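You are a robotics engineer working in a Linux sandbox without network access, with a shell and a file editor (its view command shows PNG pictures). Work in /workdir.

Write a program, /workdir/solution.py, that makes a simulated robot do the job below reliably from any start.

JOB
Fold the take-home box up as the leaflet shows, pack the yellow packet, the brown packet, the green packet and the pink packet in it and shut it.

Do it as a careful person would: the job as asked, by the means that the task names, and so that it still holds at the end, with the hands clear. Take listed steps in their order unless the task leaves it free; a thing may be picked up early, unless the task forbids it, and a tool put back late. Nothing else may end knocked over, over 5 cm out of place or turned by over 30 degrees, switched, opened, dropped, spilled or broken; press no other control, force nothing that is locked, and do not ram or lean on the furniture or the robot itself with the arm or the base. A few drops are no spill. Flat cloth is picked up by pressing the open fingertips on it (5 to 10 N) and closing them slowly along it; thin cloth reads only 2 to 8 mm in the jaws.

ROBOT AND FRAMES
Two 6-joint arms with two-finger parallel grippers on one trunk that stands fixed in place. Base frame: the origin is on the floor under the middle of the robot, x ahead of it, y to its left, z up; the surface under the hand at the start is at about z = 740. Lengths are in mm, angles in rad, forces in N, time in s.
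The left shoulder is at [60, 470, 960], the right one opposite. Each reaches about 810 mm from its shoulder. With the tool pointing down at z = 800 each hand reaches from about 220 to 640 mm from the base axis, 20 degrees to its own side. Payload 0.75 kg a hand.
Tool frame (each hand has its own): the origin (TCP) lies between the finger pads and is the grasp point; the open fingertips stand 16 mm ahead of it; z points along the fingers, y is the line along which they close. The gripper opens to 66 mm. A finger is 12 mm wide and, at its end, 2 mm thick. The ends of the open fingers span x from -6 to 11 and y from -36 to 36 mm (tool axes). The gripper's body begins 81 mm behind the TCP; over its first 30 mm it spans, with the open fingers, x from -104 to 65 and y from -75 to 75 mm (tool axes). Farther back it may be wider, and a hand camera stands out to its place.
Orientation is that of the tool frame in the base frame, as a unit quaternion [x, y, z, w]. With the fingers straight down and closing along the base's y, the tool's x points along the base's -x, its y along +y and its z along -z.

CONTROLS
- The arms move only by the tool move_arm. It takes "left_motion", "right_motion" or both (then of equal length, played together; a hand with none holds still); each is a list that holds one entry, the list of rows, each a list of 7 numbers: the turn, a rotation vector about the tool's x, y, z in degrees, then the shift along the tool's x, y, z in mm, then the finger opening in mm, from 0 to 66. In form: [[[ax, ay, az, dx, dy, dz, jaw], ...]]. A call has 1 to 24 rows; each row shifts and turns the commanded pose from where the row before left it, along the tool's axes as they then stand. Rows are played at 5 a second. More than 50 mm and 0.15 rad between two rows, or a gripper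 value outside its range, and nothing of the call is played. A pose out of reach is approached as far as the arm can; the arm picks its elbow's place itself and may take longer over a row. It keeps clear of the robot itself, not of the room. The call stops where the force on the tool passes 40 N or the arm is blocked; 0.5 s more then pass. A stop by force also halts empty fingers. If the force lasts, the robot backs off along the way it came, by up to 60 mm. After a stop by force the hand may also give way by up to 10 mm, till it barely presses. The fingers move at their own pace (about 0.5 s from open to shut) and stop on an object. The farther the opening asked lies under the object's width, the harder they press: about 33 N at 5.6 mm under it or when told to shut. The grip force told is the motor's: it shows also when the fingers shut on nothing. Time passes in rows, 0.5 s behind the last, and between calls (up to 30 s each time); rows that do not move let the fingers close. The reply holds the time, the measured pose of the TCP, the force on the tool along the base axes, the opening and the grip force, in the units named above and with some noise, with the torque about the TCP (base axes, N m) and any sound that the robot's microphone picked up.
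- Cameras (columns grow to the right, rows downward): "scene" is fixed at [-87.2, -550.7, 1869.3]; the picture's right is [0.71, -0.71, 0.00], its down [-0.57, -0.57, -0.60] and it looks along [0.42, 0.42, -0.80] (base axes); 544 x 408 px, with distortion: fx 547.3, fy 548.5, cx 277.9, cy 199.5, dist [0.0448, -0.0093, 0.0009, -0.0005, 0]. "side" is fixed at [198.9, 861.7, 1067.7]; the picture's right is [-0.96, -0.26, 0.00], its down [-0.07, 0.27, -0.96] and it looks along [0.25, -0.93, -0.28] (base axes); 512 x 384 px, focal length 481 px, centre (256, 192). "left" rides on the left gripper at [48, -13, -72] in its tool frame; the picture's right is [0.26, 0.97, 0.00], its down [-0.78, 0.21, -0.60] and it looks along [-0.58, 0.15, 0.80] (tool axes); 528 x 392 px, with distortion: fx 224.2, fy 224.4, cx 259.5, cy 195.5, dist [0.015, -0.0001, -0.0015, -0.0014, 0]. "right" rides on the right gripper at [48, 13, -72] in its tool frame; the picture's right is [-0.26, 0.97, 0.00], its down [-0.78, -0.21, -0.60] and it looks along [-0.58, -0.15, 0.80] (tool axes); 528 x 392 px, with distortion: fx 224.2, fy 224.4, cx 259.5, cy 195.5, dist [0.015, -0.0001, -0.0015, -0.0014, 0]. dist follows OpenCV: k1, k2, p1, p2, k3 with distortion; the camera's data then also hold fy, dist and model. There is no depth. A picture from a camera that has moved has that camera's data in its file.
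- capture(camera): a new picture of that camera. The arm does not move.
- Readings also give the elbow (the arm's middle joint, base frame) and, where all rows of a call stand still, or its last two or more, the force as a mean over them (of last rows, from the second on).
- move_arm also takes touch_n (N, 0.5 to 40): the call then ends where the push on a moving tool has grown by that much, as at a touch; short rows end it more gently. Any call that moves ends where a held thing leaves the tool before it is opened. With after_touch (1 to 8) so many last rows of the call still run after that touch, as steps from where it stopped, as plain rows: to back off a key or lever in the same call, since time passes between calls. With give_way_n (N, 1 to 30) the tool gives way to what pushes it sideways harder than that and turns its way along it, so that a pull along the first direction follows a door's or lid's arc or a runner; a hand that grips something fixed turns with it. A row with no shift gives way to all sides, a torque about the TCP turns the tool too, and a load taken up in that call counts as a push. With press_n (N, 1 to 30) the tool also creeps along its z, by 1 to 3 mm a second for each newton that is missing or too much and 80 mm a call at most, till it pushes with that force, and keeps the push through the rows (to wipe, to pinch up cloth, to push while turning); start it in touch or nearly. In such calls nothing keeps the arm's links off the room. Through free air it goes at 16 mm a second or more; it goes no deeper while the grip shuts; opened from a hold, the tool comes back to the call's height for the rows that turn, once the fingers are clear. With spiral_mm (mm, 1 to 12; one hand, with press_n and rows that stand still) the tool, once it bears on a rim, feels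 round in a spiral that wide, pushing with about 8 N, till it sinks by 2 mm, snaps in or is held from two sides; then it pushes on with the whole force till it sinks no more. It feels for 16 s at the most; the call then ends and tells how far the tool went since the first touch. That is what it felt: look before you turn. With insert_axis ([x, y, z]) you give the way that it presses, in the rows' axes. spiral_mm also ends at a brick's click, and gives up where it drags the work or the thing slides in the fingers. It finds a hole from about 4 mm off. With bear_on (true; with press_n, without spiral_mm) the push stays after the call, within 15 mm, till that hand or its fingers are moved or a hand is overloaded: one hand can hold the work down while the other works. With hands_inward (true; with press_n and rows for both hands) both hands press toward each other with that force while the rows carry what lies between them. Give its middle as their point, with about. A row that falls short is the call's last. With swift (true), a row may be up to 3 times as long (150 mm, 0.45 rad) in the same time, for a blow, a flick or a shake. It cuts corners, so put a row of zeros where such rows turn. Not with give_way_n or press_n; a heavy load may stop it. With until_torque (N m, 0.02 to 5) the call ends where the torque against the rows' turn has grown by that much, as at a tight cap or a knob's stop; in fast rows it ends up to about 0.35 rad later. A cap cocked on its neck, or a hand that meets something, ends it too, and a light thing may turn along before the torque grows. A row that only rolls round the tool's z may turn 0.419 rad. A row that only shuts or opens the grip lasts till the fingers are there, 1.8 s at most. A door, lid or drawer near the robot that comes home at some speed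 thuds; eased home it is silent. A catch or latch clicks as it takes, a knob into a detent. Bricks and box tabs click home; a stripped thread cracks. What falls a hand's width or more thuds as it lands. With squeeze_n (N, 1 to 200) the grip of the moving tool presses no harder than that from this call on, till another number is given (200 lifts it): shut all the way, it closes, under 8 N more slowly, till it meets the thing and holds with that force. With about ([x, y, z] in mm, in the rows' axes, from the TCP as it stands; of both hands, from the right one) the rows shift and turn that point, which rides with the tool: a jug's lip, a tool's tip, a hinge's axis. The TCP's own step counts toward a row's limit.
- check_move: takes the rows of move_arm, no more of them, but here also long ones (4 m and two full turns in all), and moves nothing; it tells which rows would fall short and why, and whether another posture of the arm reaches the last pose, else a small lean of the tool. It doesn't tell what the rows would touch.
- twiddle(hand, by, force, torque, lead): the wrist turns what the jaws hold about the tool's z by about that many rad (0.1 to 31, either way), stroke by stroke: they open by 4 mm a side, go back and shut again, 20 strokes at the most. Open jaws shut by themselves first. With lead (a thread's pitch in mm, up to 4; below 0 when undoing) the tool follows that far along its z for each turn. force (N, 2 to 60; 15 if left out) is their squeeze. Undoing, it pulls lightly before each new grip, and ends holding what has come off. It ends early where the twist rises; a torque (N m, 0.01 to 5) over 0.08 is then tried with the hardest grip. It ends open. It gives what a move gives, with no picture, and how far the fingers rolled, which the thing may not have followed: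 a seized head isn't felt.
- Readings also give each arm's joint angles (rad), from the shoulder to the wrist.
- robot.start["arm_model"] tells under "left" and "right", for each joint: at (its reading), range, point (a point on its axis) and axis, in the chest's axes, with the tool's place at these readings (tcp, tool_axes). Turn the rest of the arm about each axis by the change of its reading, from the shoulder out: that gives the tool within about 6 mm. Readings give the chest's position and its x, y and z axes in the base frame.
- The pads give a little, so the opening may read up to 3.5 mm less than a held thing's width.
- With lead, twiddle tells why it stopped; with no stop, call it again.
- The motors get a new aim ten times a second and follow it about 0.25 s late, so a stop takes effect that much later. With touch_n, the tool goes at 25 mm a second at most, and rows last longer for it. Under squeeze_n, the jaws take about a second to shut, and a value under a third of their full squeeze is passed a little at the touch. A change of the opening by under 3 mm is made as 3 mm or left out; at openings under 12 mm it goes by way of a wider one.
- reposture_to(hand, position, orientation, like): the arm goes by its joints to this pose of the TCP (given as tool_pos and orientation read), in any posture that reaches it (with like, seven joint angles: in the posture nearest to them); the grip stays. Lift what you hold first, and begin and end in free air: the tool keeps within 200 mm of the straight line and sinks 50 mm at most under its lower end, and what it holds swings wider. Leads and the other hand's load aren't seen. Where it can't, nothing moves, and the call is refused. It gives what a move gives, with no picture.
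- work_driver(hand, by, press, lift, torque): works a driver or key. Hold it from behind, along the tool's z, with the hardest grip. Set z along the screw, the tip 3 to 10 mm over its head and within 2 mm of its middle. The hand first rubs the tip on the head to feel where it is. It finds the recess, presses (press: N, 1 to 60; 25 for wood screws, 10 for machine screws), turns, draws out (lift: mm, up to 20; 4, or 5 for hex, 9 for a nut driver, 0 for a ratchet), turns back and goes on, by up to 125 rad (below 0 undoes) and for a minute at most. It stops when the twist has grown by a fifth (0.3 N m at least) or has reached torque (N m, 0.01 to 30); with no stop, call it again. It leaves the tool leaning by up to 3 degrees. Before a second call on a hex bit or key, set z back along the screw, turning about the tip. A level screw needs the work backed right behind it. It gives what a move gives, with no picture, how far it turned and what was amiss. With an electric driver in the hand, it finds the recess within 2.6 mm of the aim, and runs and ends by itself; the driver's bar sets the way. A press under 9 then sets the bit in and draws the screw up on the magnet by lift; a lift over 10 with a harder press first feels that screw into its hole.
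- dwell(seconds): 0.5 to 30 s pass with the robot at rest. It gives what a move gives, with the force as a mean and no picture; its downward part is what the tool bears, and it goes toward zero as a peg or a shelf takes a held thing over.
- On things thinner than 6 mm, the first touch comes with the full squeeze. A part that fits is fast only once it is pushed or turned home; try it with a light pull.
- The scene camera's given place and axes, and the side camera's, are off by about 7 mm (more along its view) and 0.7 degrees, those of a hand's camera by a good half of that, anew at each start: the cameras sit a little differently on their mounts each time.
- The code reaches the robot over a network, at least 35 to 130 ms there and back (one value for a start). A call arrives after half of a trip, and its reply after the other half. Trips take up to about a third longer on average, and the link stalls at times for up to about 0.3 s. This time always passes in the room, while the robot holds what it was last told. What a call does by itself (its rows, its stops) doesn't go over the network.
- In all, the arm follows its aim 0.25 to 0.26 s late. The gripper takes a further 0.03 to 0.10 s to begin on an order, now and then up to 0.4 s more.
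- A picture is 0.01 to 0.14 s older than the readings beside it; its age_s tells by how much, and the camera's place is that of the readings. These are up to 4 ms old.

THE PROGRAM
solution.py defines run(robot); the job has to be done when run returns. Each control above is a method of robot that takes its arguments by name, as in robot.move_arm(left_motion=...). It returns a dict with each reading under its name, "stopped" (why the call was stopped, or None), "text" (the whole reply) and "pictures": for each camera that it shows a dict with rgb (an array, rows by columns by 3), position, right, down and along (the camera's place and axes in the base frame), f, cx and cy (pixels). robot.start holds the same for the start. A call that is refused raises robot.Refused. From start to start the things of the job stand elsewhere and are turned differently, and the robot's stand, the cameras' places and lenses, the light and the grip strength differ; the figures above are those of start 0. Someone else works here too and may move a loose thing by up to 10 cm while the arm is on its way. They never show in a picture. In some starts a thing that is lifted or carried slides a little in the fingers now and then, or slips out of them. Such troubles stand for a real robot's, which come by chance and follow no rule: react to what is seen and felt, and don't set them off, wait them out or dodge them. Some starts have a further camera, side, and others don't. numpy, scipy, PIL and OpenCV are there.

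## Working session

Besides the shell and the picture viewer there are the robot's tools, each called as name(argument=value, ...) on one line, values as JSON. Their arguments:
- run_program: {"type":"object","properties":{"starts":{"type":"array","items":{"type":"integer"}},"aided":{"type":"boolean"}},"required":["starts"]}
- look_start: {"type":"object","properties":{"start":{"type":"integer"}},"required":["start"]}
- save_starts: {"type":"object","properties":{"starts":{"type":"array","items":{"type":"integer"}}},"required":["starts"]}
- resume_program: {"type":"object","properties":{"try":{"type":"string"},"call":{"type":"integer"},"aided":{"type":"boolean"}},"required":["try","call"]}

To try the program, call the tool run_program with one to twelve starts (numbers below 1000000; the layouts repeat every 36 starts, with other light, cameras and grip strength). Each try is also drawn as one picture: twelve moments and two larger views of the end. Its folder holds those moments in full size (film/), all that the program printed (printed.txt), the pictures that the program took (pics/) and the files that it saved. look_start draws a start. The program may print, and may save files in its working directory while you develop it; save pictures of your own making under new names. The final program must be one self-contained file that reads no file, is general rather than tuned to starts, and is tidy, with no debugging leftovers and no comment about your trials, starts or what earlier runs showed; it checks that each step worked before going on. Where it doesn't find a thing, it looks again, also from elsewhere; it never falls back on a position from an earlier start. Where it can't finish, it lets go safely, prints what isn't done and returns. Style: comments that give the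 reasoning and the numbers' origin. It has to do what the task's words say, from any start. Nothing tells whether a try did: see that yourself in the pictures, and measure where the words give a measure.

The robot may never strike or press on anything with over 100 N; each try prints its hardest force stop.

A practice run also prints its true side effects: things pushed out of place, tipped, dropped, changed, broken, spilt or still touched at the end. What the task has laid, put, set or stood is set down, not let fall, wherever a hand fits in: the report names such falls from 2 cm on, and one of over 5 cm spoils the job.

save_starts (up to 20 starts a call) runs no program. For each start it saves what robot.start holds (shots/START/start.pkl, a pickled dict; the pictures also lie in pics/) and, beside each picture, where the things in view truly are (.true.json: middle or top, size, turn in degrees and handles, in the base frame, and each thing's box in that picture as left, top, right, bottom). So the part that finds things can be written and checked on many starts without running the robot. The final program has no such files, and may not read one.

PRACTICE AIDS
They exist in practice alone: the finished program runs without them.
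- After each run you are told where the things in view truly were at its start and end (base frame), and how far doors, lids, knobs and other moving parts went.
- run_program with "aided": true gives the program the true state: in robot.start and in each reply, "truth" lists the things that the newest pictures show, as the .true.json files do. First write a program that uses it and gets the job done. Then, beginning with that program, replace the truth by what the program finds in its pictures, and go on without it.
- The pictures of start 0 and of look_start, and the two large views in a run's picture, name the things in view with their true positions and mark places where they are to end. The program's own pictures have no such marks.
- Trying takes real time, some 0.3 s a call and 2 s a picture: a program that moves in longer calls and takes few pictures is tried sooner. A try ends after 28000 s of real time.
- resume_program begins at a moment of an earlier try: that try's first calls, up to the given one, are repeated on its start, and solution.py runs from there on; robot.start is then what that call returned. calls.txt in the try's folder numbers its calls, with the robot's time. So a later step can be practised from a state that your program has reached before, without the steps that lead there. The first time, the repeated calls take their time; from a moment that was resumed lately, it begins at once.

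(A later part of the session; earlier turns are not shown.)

```bash
cd /workdir; ls; cat b.sh
```

```text
b.sh
dev
mont.py
pics
runs
shots
solution.py
start0
t1.py
t2.py
t3.py
t4.py
t5.py
t6.py
truthutil.py
v
cat dev/arm.py dev/geo.py dev/b2.py dev/$1.py > solution.py
```

```bash
cd /workdir; cat dev/arm.py dev/geo.py
```

```text
import numpy as np
from scipy.spatial.transform import Rotation

TABLE = 740.0
TIP = np.array([3.5, 0.0, 16.0])
JOINTS = [0, 1, 3, 4, 5, 6]
STIFF = np.array([145.0, 300, 296, 54, 90, 10])
UP = np.array([0.0, 0.0, 1.0])

def vec(*a):
    return np.array(a, float)

def unit(v):
    v = np.asarray(v, float)
    return v / (np.linalg.norm(v) + 1e-12)

def rot(v):
    v = np.asarray(v, float)
    a = np.sqrt(v @ v)
    if a < 1e-12:
        return np.eye(3)
    x, y, z = v / a
    k = np.array([[0, -z, y], [z, 0, -x], [-y, x, 0]])
    return np.eye(3) + np.sin(a) * k + (1 - np.cos(a)) * k @ k

def rx(d): return rot([np.radians(d), 0, 0])
def ry(d): return rot([0, np.radians(d), 0])
def rz(d): return rot([0, 0, np.radians(d)])

def logrot(R):
    return Rotation.from_matrix(R).as_rotvec()

def axes(z, y):
    z = unit(z)
    y = unit(np.asarray(y, float) - z * (z @ y))
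    return np.array([np.cross(y, z), y, z]).T

class Arm:
    holding = heavy = False
    def __init__(self, name, start):
        m = start['arm_model'][name]
        chest = vec(0, 0, 960)
        self.name = name
        self.q0 = np.array(m['at'])[JOINTS]
        self.axis = np.array([unit(m['axis'][j]) for j in JOINTS])
        self.point = np.array(m['point'])[JOINTS] + chest
        self.range = np.array(m['range'])[JOINTS]
        self.p0 = np.array(m['tcp']) + chest
        self.R0 = Rotation.from_matrix(np.array(m['tool_axes']).T).as_matrix()
        self.cal = np.zeros(18)
        self.bias = np.zeros(6)
        self.read(start)
        self.cmd = (np.array(start[name + '_tool_pos'], float), Rotation.from_quat(start[name + '_orientation']).as_matrix())
        self.qc = self.q.copy()
        self.aim = self.pose()
        self.jaw = 66.0
        self.dir = np.zeros(6)
        self.push = np.zeros(3)

    def read(self, r):
        self.q = np.array(r[self.name + '_joint angles'])[JOINTS]
        self.force = np.array(r.get(self.name + '_mean force', r[self.name + '_force']), float)
        self.told = np.array(r[self.name + '_tool_pos'], float), Rotation.from_quat(r[self.name + '_orientation']).as_matrix()
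        self.width = r[self.name + '_grip_width']
        self.grip = r[self.name + '_grasp_force']

    def chain(self, q):
        R, t, A, P = np.eye(3), np.zeros(3), [], []
        for j in range(6):
            A.append(R @ self.axis[j])
            P.append(R @ self.point[j] + t)
            Rj = rot(self.axis[j] * (q[j] - self.q0[j]))
            t = t + R @ (self.point[j] - Rj @ self.point[j])
            R = R @ Rj
        return R @ self.p0 + t, R @ self.R0, np.array(A), np.array(P)

    def pose(self, q=None, cal=None):
        q = self.q if q is None else q
        cal = self.cal if cal is None else cal
        p, R = self.chain(q + cal[:6])[:2]
        Rb = rot(cal[15:18])
        return Rb @ (p + R @ TIP - self.point[0]) + self.point[0] + cal[12:15], Rb @ R

    def solve(self, tip, R, q, n=30):
        Rb = rot(self.cal[15:18])
        R = Rb.T @ R
        p = Rb.T @ (tip - self.point[0] - self.cal[12:15]) + self.point[0] - R @ TIP
        q = np.array(q, float)
        for _ in range(n):
            p1, R1, A, P = self.chain(q + self.cal[:6])
            e = np.r_[p - p1, 200 * logrot(R @ R1.T)]
            if e @ e < 1e-3:
                break
            J = np.vstack([np.cross(A, p1 - P).T, 200 * A.T])
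            d = np.linalg.solve(J.T @ J + np.eye(6) * (4 + 0.05 * (e @ e)), J.T @ e)
            q = np.clip(q + d, self.range[:, 0] + .04, self.range[:, 1] - .04)
        return q, np.sqrt(e @ e)

    def posture(self, tip, R):
        best = None
        turn = np.arctan2(*(tip - self.point[0])[1::-1])
        for roll in (self.q[5], -1.8, 0, 1.8):
            q, err = self.solve(tip, R, vec(self.q0[0] + self.axis[0, 2] * (turn - np.arctan2(*(self.p0 - self.point[0])[1::-1])), .7, 1.3, 0, .9, roll), 40)
            cost = err + abs(q[3]) + 3 * (q[4] < 0) + .1 * abs(q[5] - self.q[5])
            if best is None or cost < best[0]:
                best = cost, q, err
            if err < 1 and q[4] > 0 and abs(q[3]) < 1.6:
                break
        return best[1:]

    def swing(self, tip, R, jaw=None, step=45.0):
        p0, R0 = self.aim
        jaw = self.jaw if jaw is None else jaw
        qa, qb = self.solve(p0, R0, self.q)[0], self.posture(tip, R)[0]
        n = int(max(1, np.ceil(max(np.linalg.norm(tip - p0) / step, np.linalg.norm(qb - qa) / .14))))
        return [(p0 + (tip - p0) * k / n, self.pose(qa + (qb - qa) * k / n)[1] if k < n else R, self.jaw + (jaw - self.jaw) * k / n, np.zeros(3)) for k in range(1, n + 1)]

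    def band(self, q):
        p, _, _, P = self.chain(q)
        r = lambda x: np.linalg.norm((x - P[0])[:2])
        g = (0.8 * r(P[2]) + r(P[4]) + 0.4 * r(p)) / 1000
        return vec(0, 14.7 - 27.5 * g, -4, 0, 3.4, 0) * 1e-3 + self.bias, vec(2.9, 7.8 + 14.5 * g, 6.4, 4.7, 3.5, 3.5) * 1e-3

    def give(self, q, push):
        p, R, A, P = self.chain(q)
        return np.cross(A, p + R @ TIP - P) @ push / 1000 / STIFF

    def line(self, tip, R=None, jaw=None, step=40.0, turn=0.11, push=(0, 0, 0), start=None):
        p0, R0, j0, f0 = (*self.aim, self.jaw, self.push) if start is None else start
        R = R0 if R is None else R
        jaw = j0 if jaw is None else jaw
        push = np.asarray(push, float)
        w = logrot(R0.T @ R)
        n = int(max(1, np.ceil(max(np.linalg.norm(tip - p0) / step, np.linalg.norm(w) / turn))))
        return [(p0 + (tip - p0) * k / n, R0 @ rot(w * k / n), j0 + (jaw - j0) * k / n, f0 + (push - f0) * k / n) for k in range(1, n + 1)]

    def rows(self, path):
        """One list of rows for each pose of the path."""
        out, q, worst = [], self.q.copy(), 0
        last = q + self.give(q, self.push)
        for tip, R, jaw, push in path:
            q, err = self.solve(tip, R, q)
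            qd = q + self.give(q, push)
            worst = max(worst, err)
            mid, half = self.band(qd)
            d = qd - last
            if not self.holding:
                self.dir = np.where(abs(d) > 1e-5, np.clip(d / 0.001, -1, 1), self.dir)
            if self.heavy:
                self.dir[1] = 1
            self.qc = qd + mid + half * self.dir
            last = qd
            p0, R0 = self.cmd
            self.cmd = p1, R1 = self.chain(self.qc)[:2]
            w = logrot(R0.T @ R1)
            n = int(max(1, np.ceil(max(np.linalg.norm(p1 - p0) / 49, np.linalg.norm(w) / .147))))
            out.append([[float(x) for x in (*np.degrees(w / n), *((R0 @ rot(w * k / n)).T @ (p1 - p0) / n), np.clip(jaw, 0, 66))] for k in range(n)])
            self.aim, self.jaw, self.push = (tip, R), jaw, np.asarray(push, float)
        self.qd = q
        if worst > 3:
            print('  REACH', self.name, np.round(tip), round(worst, 1))
        return out

    def learn(self):
        err = np.clip(self.qd - self.q, -.03, .03)
        self.bias += err * (abs(self.dir) > .99) * 0.8

    def resync(self):
        self.qc = self.q.copy()
        self.cmd = self.told
        self.aim, self.push, self.dir, self.qd = self.pose(), np.zeros(3), np.zeros(6), self.q.copy()
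        self.holding = False
from scipy.spatial import cKDTree
def _shell(f,h0,h1,st=5):
    P=[]
    for h in np.linspace(h0,h1,int((h1-h0)/st)+2):
        x0,x1,y0,y1=f(h); X=np.linspace(x0,x1,int((x1-x0)/st)+2); Y=np.linspace(y0,y1,int((y1-y0)/st)+2)
        P+=[(x,y,-h) for x in X for y in Y if h in(h0,h1) or x in(x0,x1) or y in(y0,y1)]
    return np.array(P)
_FING=np.vstack([_shell(lambda h:(-6-.4*h,5+.25*h,.07*h,1.5+.42*h),0,65,3),_shell(lambda h:(-26,26,3,30),62,97)])
def _body(cy): return {'rail':_shell(lambda h:(-22,22,-75,75),97,123),'cam':_shell(lambda h:(35,65,cy-15,cy+15),75,110),'dummy':_shell(lambda h:(-104,-20,-22,22),115,160),'motor':_shell(lambda h:(-25,25,-35,35),123,216,8)}
_BODY={'left':_body(-13),'right':_body(13)}
def handpts(a,tip,R,jaw,q=None):
    D=dict(_BODY[a.name]); D['f+']=_FING+[0,jaw/2,0]; D['f-']=_FING*[1,-1,1]-[0,jaw/2,0]
    D={k:v@R.T+tip for k,v in D.items()}
    if q is not None:
        P=a.chain(q)[3]; w=tip-R[:,2]*216; d=unit(P[2]-w); n=unit(np.cross(d,UP)); m=np.cross(d,n)
        D['fore']=np.array([w+d*t+30*(n*np.cos(b)+m*np.sin(b)) for t in range(-20,300,12) for b in np.arange(0,6.28,.5)])
    return D
def gap(A,B):
    ka=[k for k,v in A.items() for _ in v]; kb=[k for k,v in B.items() for _ in v]
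    d,i=cKDTree(np.vstack(list(B.values()))).query(np.vstack(list(A.values()))); j=d.argmin()
    return round(float(d[j]),1),ka[j],kb[i[j]]
```

```bash
cd /workdir; cat dev/b2.py
```

```text
import pickle
np.set_printoptions(suppress=True, linewidth=200, precision=1)
SHORT={'left side':'ns','right side':'fs','left front ear':'nfe','right front ear':'ffe','left back ear':'nbe','right back ear':'fbe','front wall':'fw','wall top':'wt','inner wall':'iw','back wall':'bw','lid':'lid','left lid wing':'nw','right lid wing':'fwg','lid flap':'fl'}
U,V=vec(1,0,0),vec(0,1,0); Z0=np.zeros(3)
def tool(lean,az,roll=180): return rz(az)@ry(lean)@np.diag([1.,-1,-1])@rz(roll)
def arc(e,n,th):
    a=np.radians(th); return e*np.cos(a)+n*np.sin(a), -e*np.sin(a)+n*np.cos(a)
def finger(R,out,jaw,xc=0): return R@vec(xc,np.sign(R[:,1]@out)*jaw/2,0)
def bulge(R,out,n,h):
    sg=np.sign(R[:,1]@out)
    return max((R@vec(x,y*sg,-k))@n for k in(0,h) for x in(-5-.4*k,5+.25*k) for y in(.07*k,1.5+.42*k))
def low(R): return 5*np.sign(-R[2,0])*(abs(R[2,0])>.03)
class Rig:
    strict=True
    def __init__(s, robot):
        s.robot=robot; s.L=Arm('left',robot.start); s.R=Arm('right',robot.start); s.n=0; s.ang={}; s.tr=None; s.piv={}; s.fresh=[]; s.pk=[]
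    def save(s,name): pickle.dump({k:(v.__dict__ if k in 'LR' else v) for k,v in s.__dict__.items() if k!='robot'},open(name+'.pkl','wb')); print('SAVED',name,'call',s.n)
    def take(s,r):
        s.n+=1
        if 'left_joint angles' in r: s.L.read(r); s.R.read(r); s.t=r['clock']
        s.fresh=[]; s.pk=[]
        for x in r.get('truth') or []:
            n=x['name'].replace('take-home box','').strip()
            if n in SHORT: s.ang[SHORT[n]]=x['now']; s.fresh.append(SHORT[n]); s.piv[SHORT[n]]=x
            if n=='': s.tr=x
            if n=='packet': s.pk.append(x)
        if 'lid' in s.fresh and 'bw' not in s.fresh and s.tr: x=s.B(np.array(s.piv['lid']['pivot'])); s.ang['bw']=np.degrees(np.arctan2(x[2]-1.5,x[1]-86.5)); s.fresh.append('bw')
        m=[l[:150] for l in r.get('text','').split('\n') if any(w in l for w in('sound','click','thud','heard','reach','stopped in')) and not l.startswith('clock')]
        if m: print('  !!',m[:2])
        return r
    def play(s,paths,still=1,learn=False,**kw):
        g=(99,)
        for i in range(max(len(p) for p in paths.values())):
            H=[handpts(a,*(paths[a][min(i,len(paths[a])-1)][:3] if a in paths else (*a.pose(),a.width))) for a in(s.L,s.R)]
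            if np.linalg.norm(H[0]['rail'][0]-H[1]['rail'][0])<330: g=min(g,gap(*H)+(i,))
        if g[0]<10: print('  GAP',g)
        G={a:a.rows(p) for a,p in paths.items()}; n=max(len(g) for g in G.values()); rows={a:[] for a in G}
        for i in range(n):
            k=max(len(g[i]) for g in G.values() if i<len(g))
            for a,g in G.items():
                x=g[i] if i<len(g) else []
                rows[a]+=x+[[0]*6+[(x or rows[a])[-1][6]]]*(k-len(x))
        for a in G: rows[a]+=[[0]*6+[rows[a][-1][6]]]*still
        for i in range(0,len(rows[a]),24):
            r=s.take(s.robot.move_arm(**{a.name+'_motion':[v[i:i+24]] for a,v in rows.items()},**kw))
            if r['stopped']:
                for a in G: a.resync()
                if s.strict: s.tell('STOP',s.L,s.R); raise SystemExit('stopped')
                return r
        if learn:
            for a in G: a.learn()
        return r
    def path(s,a,pts,step=40):
        out=[]; last=(*a.aim,a.jaw,a.push)
        for p in pts:
            p=tuple(p)+(None,)*(4-len(p))
            out+=a.line(s.W(p[0]),None if p[1] is None else s.Rb@p[1],p[2],step,push=Z0 if p[3] is None else s.Rb@p[3],start=last); last=out[-1]
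        return out
    def go(s,a,*pts,step=40,**kw): return s.play({a:s.path(a,pts,step)},**kw)
    def fly(s,a,p,R,jaw=None): return s.play({a:a.swing(s.W(p),s.Rb@R,jaw)},learn=True)
    def wait(s,t): return s.take(s.robot.dwell(seconds=t))
    def snap(s,*c):
        for x in c: r=s.take(s.robot.capture(camera=x))
        return r
    def W(s,p): return s.Rb@p+s.pb
    def B(s,p): return s.Rb.T@(p-s.pb)
    def at(s,a): p,R=a.pose(); return s.B(p),s.Rb.T@R
    def setbox(s,x,y,yaw): s.pb=vec(x,y,TABLE); s.Rb=rot([0,0,yaw])
    def rebox(s):
        P=s.piv; ys=[np.arctan2(*np.subtract(P[b]['pivot'],P[a]['pivot'])[1::-1]) for a,b in [('ns','fs')] if a in s.fresh and b in s.fresh]
        s.setbox(*s.tr['centre'][:2],ys[0] if ys else np.radians(s.tr['yaw']))
    def tell(s,tag,*arms):
        print('%-7s t%.0f'%(tag,s.t),*[f"{a.name[0].upper()}{s.B(a.pose()[0]).round()} d{(s.B(a.pose()[0])-s.B(a.aim[0])).round(1)} F{(s.Rb.T@a.force).round()} w{a.width:.0f}".replace('. ',' ').replace('.]',']') for a in arms],s.tr and 'box %d %d %d %d/%d'%(*s.tr['centre'],s.tr['yaw'],s.tr['tilt']),' '.join(f'{k}={s.ang[k]:.0f}' for k in SHORT.values() if k in s.fresh and abs(s.ang[k])>=1 and k in getattr(s,'show',SHORT.values())))
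    def hold(s,a,u,v,R,f=20,jaw=0):
        p=vec(u,v,3)-R[:,0]*low(R)
        s.fly(a,p+UP*80,R,jaw); s.go(a,(p+UP*12,),step=20,learn=True); s.go(a,(p,),(p,R,jaw,-UP*f),step=6); a.holding=True
    def unhold(s,a,h=80):
        a.holding=False; p=s.B(a.aim[0]); s.go(a,(p,),(p+UP*h,),step=25)
    def prise(s,a,h,o,e,L,R,N=14,T=5.5,top=42):
        off=finger(R,e,66,low(R)); p=o+e*L-UP*1.5-off
        s.fly(a,p+e*8+UP*70,R,66); s.go(a,(p+e*8+UP*10,),step=20,learn=True)
        s.go(a,(p+e*8,R,66,-UP*2),step=5)
        dz=np.clip(s.at(a)[0][2]-p[2]-.5,-2,4); p=p+UP*dz; off=off-UP*dz; hp=h.push.copy(); a.heavy=True
        s.go(a,(p,R,66,-e*5-UP*3),step=3,still=0)
        s.play({a:s.path(a,[(p,R,66,-e*15*k-UP*3) for k in(.6,1)]),h:[(*h.aim,h.jaw,hp+s.Rb@e*N*.55*k) for k in(.6,1)]}); s.tell('load %.1f'%dz,a); a.heavy=False
        P=[]
        for th,t in [(0,-.3),(.5,0),(1,0),(2,.2),(3,.3),(4.5,.4),(6,.5),(8,.6),(10,.7),(14,.8),(18,.9),(22,1),(26,1),(30,1),(34,1),(38,1),(42,1.1)]:
            d,m=arc(e,UP,th*top/42); P.append((o+d*L-m*1.5-off,R,66,-d*np.interp(th,[8,18],[14,N])+m*T*t))
        s.go(a,*P,still=0); s.tell('lifted',a); err=s.at(a)[0]-P[-1][0]
        s.play({a:s.path(a,[(P[-1][0]+e*12,),(p+e*8+UP*30,)]),h:[(*h.aim,h.jaw,hp)]})
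        return err@-e<10 and err[2]>-12
    def bend(s,a,o,e,L,R,ths,T=6,lap=8):
        P=[]; b=np.arcsin((-np.sign(R[:,1]@e)*R[:,1])[2])+.07
        for th in ths:
            d,m=arc(e,UP,th); c=o+d*L-m*1.5; jaw=np.interp(th,[40,90],[66,16]); late=th>=90-np.degrees(b)
            p=c-d*lap if late else c-(UP*np.cos(b)+e*np.sin(b))*lap
            P.append((p-finger(R,e,jaw),R,jaw,m*T*L/(L-lap*late)-d*max(0,(60-th)/10)))
        s.go(a,*P,still=2); return P[-1]
    def reached(s,a,o,e):
        p,R=s.at(a); x=p+finger(R,e,a.width)-o
        return np.degrees(np.arctan2(x@UP,x@e)+1.5/np.hypot(x@UP,x@e))
    def side(s,sg,top=149):
        L,R=s.L,s.R; e=U*sg; RL=ry(7*sg)@tool(15 if sg<0 else 30,90)
        for k in range(4):
            s.rebox(); v=s.at(R)[0][1]+17; ok=s.prise(L,R,vec(91.5*sg,v,1.5),e,43.5,RL,top=36); s.rebox(); s.tell('prised')
            if abs(s.ang['fs' if sg>0 else 'ns'])>=8: break
        else: raise SystemExit('no lift')
        o=vec(91.5*sg,v+22,1.5); off=finger(RL,e,66)
        s.go(L,(o+e*52+UP*25-off,),(o+e*50+UP*5-off,),step=12)
        p,_,jaw,f=s.bend(L,o,e,43.5,RL,[25,35,45,55,65,75,90,105,120,135,top-8,top])
        for k in range(6):
            a=s.reached(L,o,e)
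            if a>top-2: break
            f=f+arc(e,UP,top)[1]*min(5,(top-a)*.6); s.go(L,(p,RL,jaw,f),still=2)
        s.wait(2); s.tell('over %.0f'%s.reached(L,o,e),L)
        off=finger(RL,e,16); s.go(L,*[(o+arc(e,UP,t)[0]*42-off,) for t in np.linspace(top,85,4)],(o+e*10+UP*70-off,)); s.tell('rest',L)
    def ear(s,a,su,sv,R,top=146,side=84):
        e=U*su; d,m=arc(e,UP,side); o=vec(91.5*su,83.2*sv,1.5); P=[]
        for th in np.r_[-50,-30,-10,np.arange(10,top-8,15),top]:
            dd,mm=arc(V*sv,m,th); z=np.interp(th,[60,110],[15,27]); jaw=np.interp(th,[100,130],[42,0]); p=o+d*z+dd*np.interp(th,[60,110],[38,32])
            P.append((p-finger(R,e,jaw)-mm*(1.5+bulge(R,e,mm,41-z)),R,jaw,mm*1.0*(th>-20)))
        s.fly(a,P[0][0]+UP*60,R,42); s.go(a,(P[0][0],),step=15,learn=True)
        s.go(a,*P); s.wait(1.5); s.tell('ear',a); p=P[-1][0]
        s.go(a,(p-mm*5+UP*5,),(p-mm*8+UP*30,),(p+UP*55,))
    def upright(s,a,sg,v,R):
        e=U*sg; off=finger(R,e,30); p=vec(91.5*sg,v,30)-off
        s.fly(a,p+e*25+UP*50,R,30); s.go(a,(p+e*22,),step=20,learn=True); s.go(a,(p+e*8,),(p-e*0,R,30,-e*.5),step=5,still=3); s.tell('upright',a)
        s.go(a,(p+e*8,),(p+e*8+UP*50,),step=25)
def load(robot,path):
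    s=Rig.__new__(Rig); s.__dict__.update(pickle.load(open('/workdir/runs/'+path+'.pkl','rb'))); s.robot=robot
    for k in 'LR': a=Arm.__new__(Arm); a.__dict__.update(s.__dict__[k]); s.__dict__[k]=a
    return s
def fresh(robot,start=20):
    s=Rig(robot); C=pickle.load(open('/workdir/v/cal.pkl','rb'))
    for a in (s.L,s.R): a.cal=C[start,a.name]; a.cal[14]+=2 if a is s.R else -.5; a.aim=a.pose()
    s.setbox(392,44,.0682); s.t=0
    return s
def tv(lean,side=15): return rx(lean)@ry(-side)@np.diag([-1.,1,-1])
def front_up(s,u=0):
    L,R=s.L,s.R; e=-V; o=vec(u,-86.5,1.5)
    for k in range(3):
        s.rebox()
        if s.prise(R,L,o,e,89.7,tv(8),N=10,T=2.5,top=40): break
    else: raise SystemExit('no lift')
    s.tell('prised',R); s.rebox(); Rt=tv(14); off=finger(Rt,e,66)
    s.go(R,(o+e*98+UP*30-off,Rt),(o+e*97+UP*5-off,),step=12); P=[]
    for th in range(10,105,12):
        d,m=arc(e,UP,th); P.append((o+d*89.7-m*1.5-arc(e,UP,max(th,72))[0]*11-off,Rt,66,m*3-d*max(0,(60-th)/12)))
    s.go(R,*P,still=8); s.tell('bent',R); s.go(R,(P[-1][0]+UP*25+e*5,)); s.tell('rest',R)
def roll(s,u=0,th0=12):
    L,R=s.L,s.R; e=-V; o=vec(u,-86.5,1.5); Rt=tv(42,10); f=arc(e,UP,71)[0]
    s.go(R,(o+e*85+UP*105,None,0),(o+e*80+UP*60,Rt,0),learn=True); P=[]
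    for th in (45,60,75,90):
        d,m=arc(e,UP,th); P.append((o+d*89.7-m*3-(f if th<71 else d)*11,Rt,0,m*3))
    s.go(R,*P); s.tell('up',R); P=[]
    for ph,lam,jaw in[(90,42,0),(105,42,12),(120,42,28),(135,42,41),(150,36,46),(165,28,45),(180,20,42),(195,14,39),(210,8,35),(225,4,31),(240,0,24),(255,0,17),(270,0,9)]:
        d,m=arc(e,UP,ph); c=o+UP*43.1-V*1.5+arc(e,UP,min(ph,180))[0]*6.7; Rt=tv(lam,10)
        P.append((c+d*29-m*2.5-finger(Rt,V,jaw),Rt,jaw,vec(0,np.interp(ph,[90,120,150,180],[3,3.5,2,0]),m[2]*8)))
    s.go(R,*P[:4]); s.tell('135',R); s.go(R,*P[4:7]); s.tell('180',R); s.go(R,*P[7:10]); s.tell('225',R); s.go(R,*P[10:]); s.tell('270',R)
    s.go(R,(P[-1][0],None,2),still=4); s.tell('pinch',R); s.snap('scene'); s.save('c')
    s.go(R,(P[-1][0],None,25),(P[-1][0]+UP*70,)); s.tell('free',R)
def trial(a,path):
    q,err=a.posture(*path[0][:2]); worst=err; top=0
    for p in path:
        q,err=a.solve(p[0],p[1],q); worst=max(worst,err); top=max(top,abs(q[5]))
    return worst,top
def twist(s,a,su,sv,e0=-15,top=150,side=88,r=36):
    d,m=arc(U*su,UP,side); o=vec(91.5*su,83.2*sv,1.5)
    def at(th,sg): dd,mm=arc(V*sv,m,th); return o+d*27+dd*r,axes(-d,sg*mm)
    ths=np.linspace(e0,top,12)
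    T={sg:trial(a,[(s.W(at(t,sg)[0]),s.Rb@at(t,sg)[1]) for t in ths]) for sg in(1,-1)}; sg=min(T,key=lambda k:T[k][0]+3*T[k][1]); print('twist',su,sv,np.round(T[sg],1))
    p,R=at(e0,sg); s.fly(a,p+UP*55,R,56); s.go(a,(p,),step=15,learn=True); s.go(a,(p,R,0),still=3); s.tell('pinch',a)
    s.go(a,*[at(t,sg) for t in ths[1:]]); s.wait(2.5); s.tell('ear',a)
    s.go(a,*[at(t,sg) for t in np.linspace(top,98,5)[1:]],still=0); p,R=at(98,sg); s.go(a,(p,R,24),still=2); s.go(a,(p+UP*50,),step=20); s.tell('free')
def drag(s,x,y,yaw,f=7):
    L,R=s.L,s.R; H={L:(0,200,tool(15,110)),R:(0,-30,tool(25,-110))}
    for a,(u,v,Rt) in H.items(): s.hold(a,u,v,Rt,f=f); a.holding=False
    x0,y0,w0=*s.pb[:2],logrot(s.Rb)[2]; n=int(max(np.hypot(x-x0,y-y0),abs(yaw-w0)*200)/6)+1; P={a:[] for a in H}; loc={a:s.B(a.aim[0]) for a in H}; last={a:a.aim[0] for a in H}
    for k in range(1,n+1):
        t=k/n; s.setbox(x0+(x-x0)*t,y0+(y-y0)*t,w0+(yaw-w0)*t)
        for a in H:
            p=s.W(loc[a]); P[a].append((p,a.aim[1],0,-UP*f+unit(p-last[a])*f*.45)); last[a]=p
    s.play(P); s.tell('dragged',L,R)
    s.play({a:s.path(a,[(loc[a],),(loc[a]+UP*60,)]) for a in H}); s.snap('scene'); s.rebox(); s.tell('drag end')
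def side2(s,sg,top=158):
    L,R=s.L,s.R; e=U*sg; RL=ry(7*sg)@tool(15 if sg<0 else 30,90)
    for k in range(4):
        s.rebox(); v=s.at(R)[0][1]+17; s.prise(L,R,vec(91.5*sg,v,1.5),e,43.5,RL,top=38); s.rebox(); s.tell('prised')
        if abs(s.ang['fs' if sg>0 else 'ns'])>=8: break
    else: raise SystemExit('no lift')
    o=vec(91.5*sg,v+22,1.5); off=finger(RL,e,66); hp=R.push.copy()
    s.play({L:s.path(L,[(o+e*52+UP*25-off,),(o+e*50+UP*5-off,)],12),R:[(*R.aim,0,hp)]})
    s.play({L:s.path(L,[(o+e*44+UP*4-off,)],12),R:[(*R.aim,0,hp+s.Rb@e*4-UP*4)]},still=0)
    p,_,jaw,f=s.bend(L,o,e,43.5,RL,[25,35,45,55,65,75,90,105,120,135,top-12,top-6,top])
    for k in range(6):
        a=s.reached(L,o,e)
        if a>top-2: break
        f=f+arc(e,UP,top)[1]*min(5,(top-a)*.6); s.go(L,(p,RL,jaw,f),still=2)
    s.wait(2); s.tell('over %.0f'%s.reached(L,o,e),L,R)
    off=finger(RL,e,16); s.play({L:s.path(L,[(o+arc(e,UP,t)[0]*42-off,) for t in np.linspace(top,85,4)]+[(o+e*10+UP*70-off,)]),R:[(*R.aim,0,hp)]}); s.tell('rest',L)
def prise2(s,a,h,o,e,L,R,N=14,T=5.5,top=44):
    off=finger(R,e,66,low(R)); p=o+e*L-UP*1.5-off
    s.fly(a,p+e*8+UP*70,R,66); s.go(a,(p+e*8+UP*10,),step=20,learn=True)
    s.go(a,(p+e*8,R,66,-UP*2),step=5)
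    dz=np.clip(s.at(a)[0][2]-p[2]-.5,-2,4); p=p+UP*dz; off=off-UP*dz; hp=h.push.copy(); a.heavy=True
    s.go(a,(p,R,66,-e*5-UP*3),step=3,still=0)
    s.play({a:s.path(a,[(p,R,66,-e*15*k-UP*3) for k in(.6,1)]),h:[(*h.aim,h.jaw,hp+s.Rb@e*N*.55*k) for k in(.6,1)]}); s.tell('load %.1f'%dz,a); a.heavy=False
    def wp(th,t): d,m=arc(e,UP,th); return (o+d*L-m*1.5-off,R,66,-d*np.interp(th,[8,18],[14,N])+m*t)
    s.go(a,*[wp(th*top/42,T*t) for th,t in [(0,-.3),(.5,0),(1,0),(2,.2),(3,.3),(4.5,.4),(6,.5),(8,.6),(10,.7),(14,.8),(18,.9),(22,1),(26,1),(30,1),(34,1),(38,1)]],still=0); t=T
    for k in range(4):
        x=s.at(a)[0]+off-o; th=np.degrees(np.arctan2(x@UP,x@e)+1.5/L); r=np.hypot(x@UP,x@e)
        print('   th %.0f r %.1f'%(th,r-L),end='')
        if th>top-4 or r<L-10: break
        t+=min(2,(top-th)*.15); s.go(a,wp(top,t),still=0)
    s.wait(1); s.tell('lifted',a)
    s.play({a:s.path(a,[(s.B(a.aim[0])+e*12,),(p+e*8+UP*30,)]),h:[(*h.aim,h.jaw,hp)]})
def bend2(s,a,h,o,e,L,R,top,T=6,th0=12):
    hp=h.push.copy(); b=np.arcsin((-np.sign(R[:,1]@e)*R[:,1])[2])+.07; up=UP*np.cos(b)+e*np.sin(b); off=finger(R,e,66,low(R)); lap0=L*np.sin(np.radians(th0))-3
    def wp(th,x=0):
        d,m=arc(e,UP,th); c=o+d*L-m*1.5; jaw=np.interp(th,[40,90],[66,16]); late=th>=90-np.degrees(b); lap=np.interp(th,[50,80],[lap0,9])
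        p=c-d*lap if late else c-up*lap
        return (p-finger(R,e,jaw,low(R)*(th<50)),R,jaw,m*(x+T*L/(L-lap*late)*np.clip((th-th0)/18,0,1))-d*np.interp(th,[30,65],[8,0]))
    p=wp(th0)[0]; s.go(a,(p+e*9+UP*22,R),(p+e*7,),step=12)
    s.play({a:s.path(a,[(p,R,66,-e*2),wp(th0)],4),h:[(*h.aim,h.jaw,hp+s.Rb@e*f) for f in (1,2,4,5)]},still=0)
    s.go(a,*[wp(t) for t in th0+np.array([2,5,9,14,20,27,34,41])],still=0); s.tell('53',a); x=0
    s.go(a,*[wp(t) for t in np.r_[65,80,np.arange(95,top-14,15),top-12,top-6,top]],still=1)
    for k in range(6):
        th=s.reached(a,o,e)
        if th>top-2: break
        x+=min(5,(top-th)*.6); s.go(a,wp(top,x),still=1)
    s.wait(2); s.tell('over %.0f'%s.reached(a,o,e),a,h)
    off=finger(R,e,16); s.play({a:s.path(a,[(o+arc(e,UP,t)[0]*(L-2)-off,) for t in np.linspace(top,85,4)]+[(o+e*10+UP*70-off,)]),h:[(*h.aim,h.jaw,hp)]}); s.tell('rest',a)
def side2(s,sg,top=157):
    L,R=s.L,s.R; e=U*sg; RL=ry(7*sg)@tool(15 if sg<0 else 30,90)
    for k in range(4):
        s.rebox(); v=s.at(R)[0][1]+17; prise2(s,L,R,vec(91.5*sg,v,1.5),e,43.5,RL); s.rebox(); s.tell('prised')
        if abs(s.ang['fs' if sg>0 else 'ns'])>=10: break
    else: raise SystemExit('no lift')
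    bend2(s,L,R,vec(91.5*sg,v+18,1.5),e,43.5,RL,top)
def refold(s,a,o,e,L,R,top,T=5,th0=60):
    def wp(th,x=0):
        d,m=arc(e,UP,th); return (o+d*(L-9)-m*1.5-finger(R,e,16),R,16,m*x)
    p=wp(th0)[0]; s.fly(a,p+e*6+UP*50,R,16); s.go(a,(p+e*6,),step=20,learn=True); x=T
    s.go(a,*[wp(t,T*np.clip((t-80)/60,0,1)) for t in np.r_[np.arange(th0,top-14,15),top-12,top-6,top]],still=1)
    for k in range(6):
        th=s.reached(a,o,e)
        if th>top-2: break
        x+=min(5,(top-th)*.6); s.go(a,wp(top,x),still=1)
    s.wait(2); s.tell('over %.0f'%s.reached(a,o,e),a)
    off=finger(R,e,16); s.go(a,*[(o+arc(e,UP,t)[0]*(L-2)-off,) for t in np.linspace(top,85,4)],(o+e*10+UP*70-off,)); s.tell('rest',a)
def grab_side(s,v=-40):
    R=s.R; Rt=tool(40,-90); p=vec(-91.5,v,30)
    s.fly(R,p+UP*60,Rt,30); s.go(R,(p,),step=20,learn=True); s.go(R,(p,Rt,0),still=2); s.go(R,(p,Rt,0,-UP*10)); R.holding=True
def lid_up(s,top=42):
    L=s.L; o=vec(0,86.5,1.5)
    def at(th):
        d,m=arc(V,UP,th); return o+d*204.5+m*20,tv(7+th*1.1,10),0,m*1.3*(th>0)
    p,Rt=at(0)[:2]; s.fly(L,p+UP*60,Rt,44); s.go(L,(p,),step=20,learn=True); s.go(L,(p,Rt,0),still=2); s.tell('flap',L)
    s.go(L,*[at(t) for t in np.linspace(0,top,9)[1:]]); s.wait(1.5); s.tell('top',L)
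    s.go(L,*[at(t) for t in np.linspace(top,18,4)[1:]],still=0); p,Rt=at(18)[:2]; s.go(L,(p,Rt,40),still=2); s.go(L,(p-Rt[:,2]*45,)); s.tell('rest',L)
def lidpose(t):
    d,m=arc(V,UP,min(t,90)); h=vec(0,86.5,1.5)+d*43.3; d,m=arc(V,UP,t); return h+d*163.2,d,m
def hook(t,lap=35):
    c,d,m=lidpose(t); Rt=tool(42,90); g,n=arc(V,UP,max(62,t)); p=c-m*1.5-g*lap
    return p-n*5*abs(Rt[:,0]@n),Rt,0,m*(1.4 if t<90 else 2)
```

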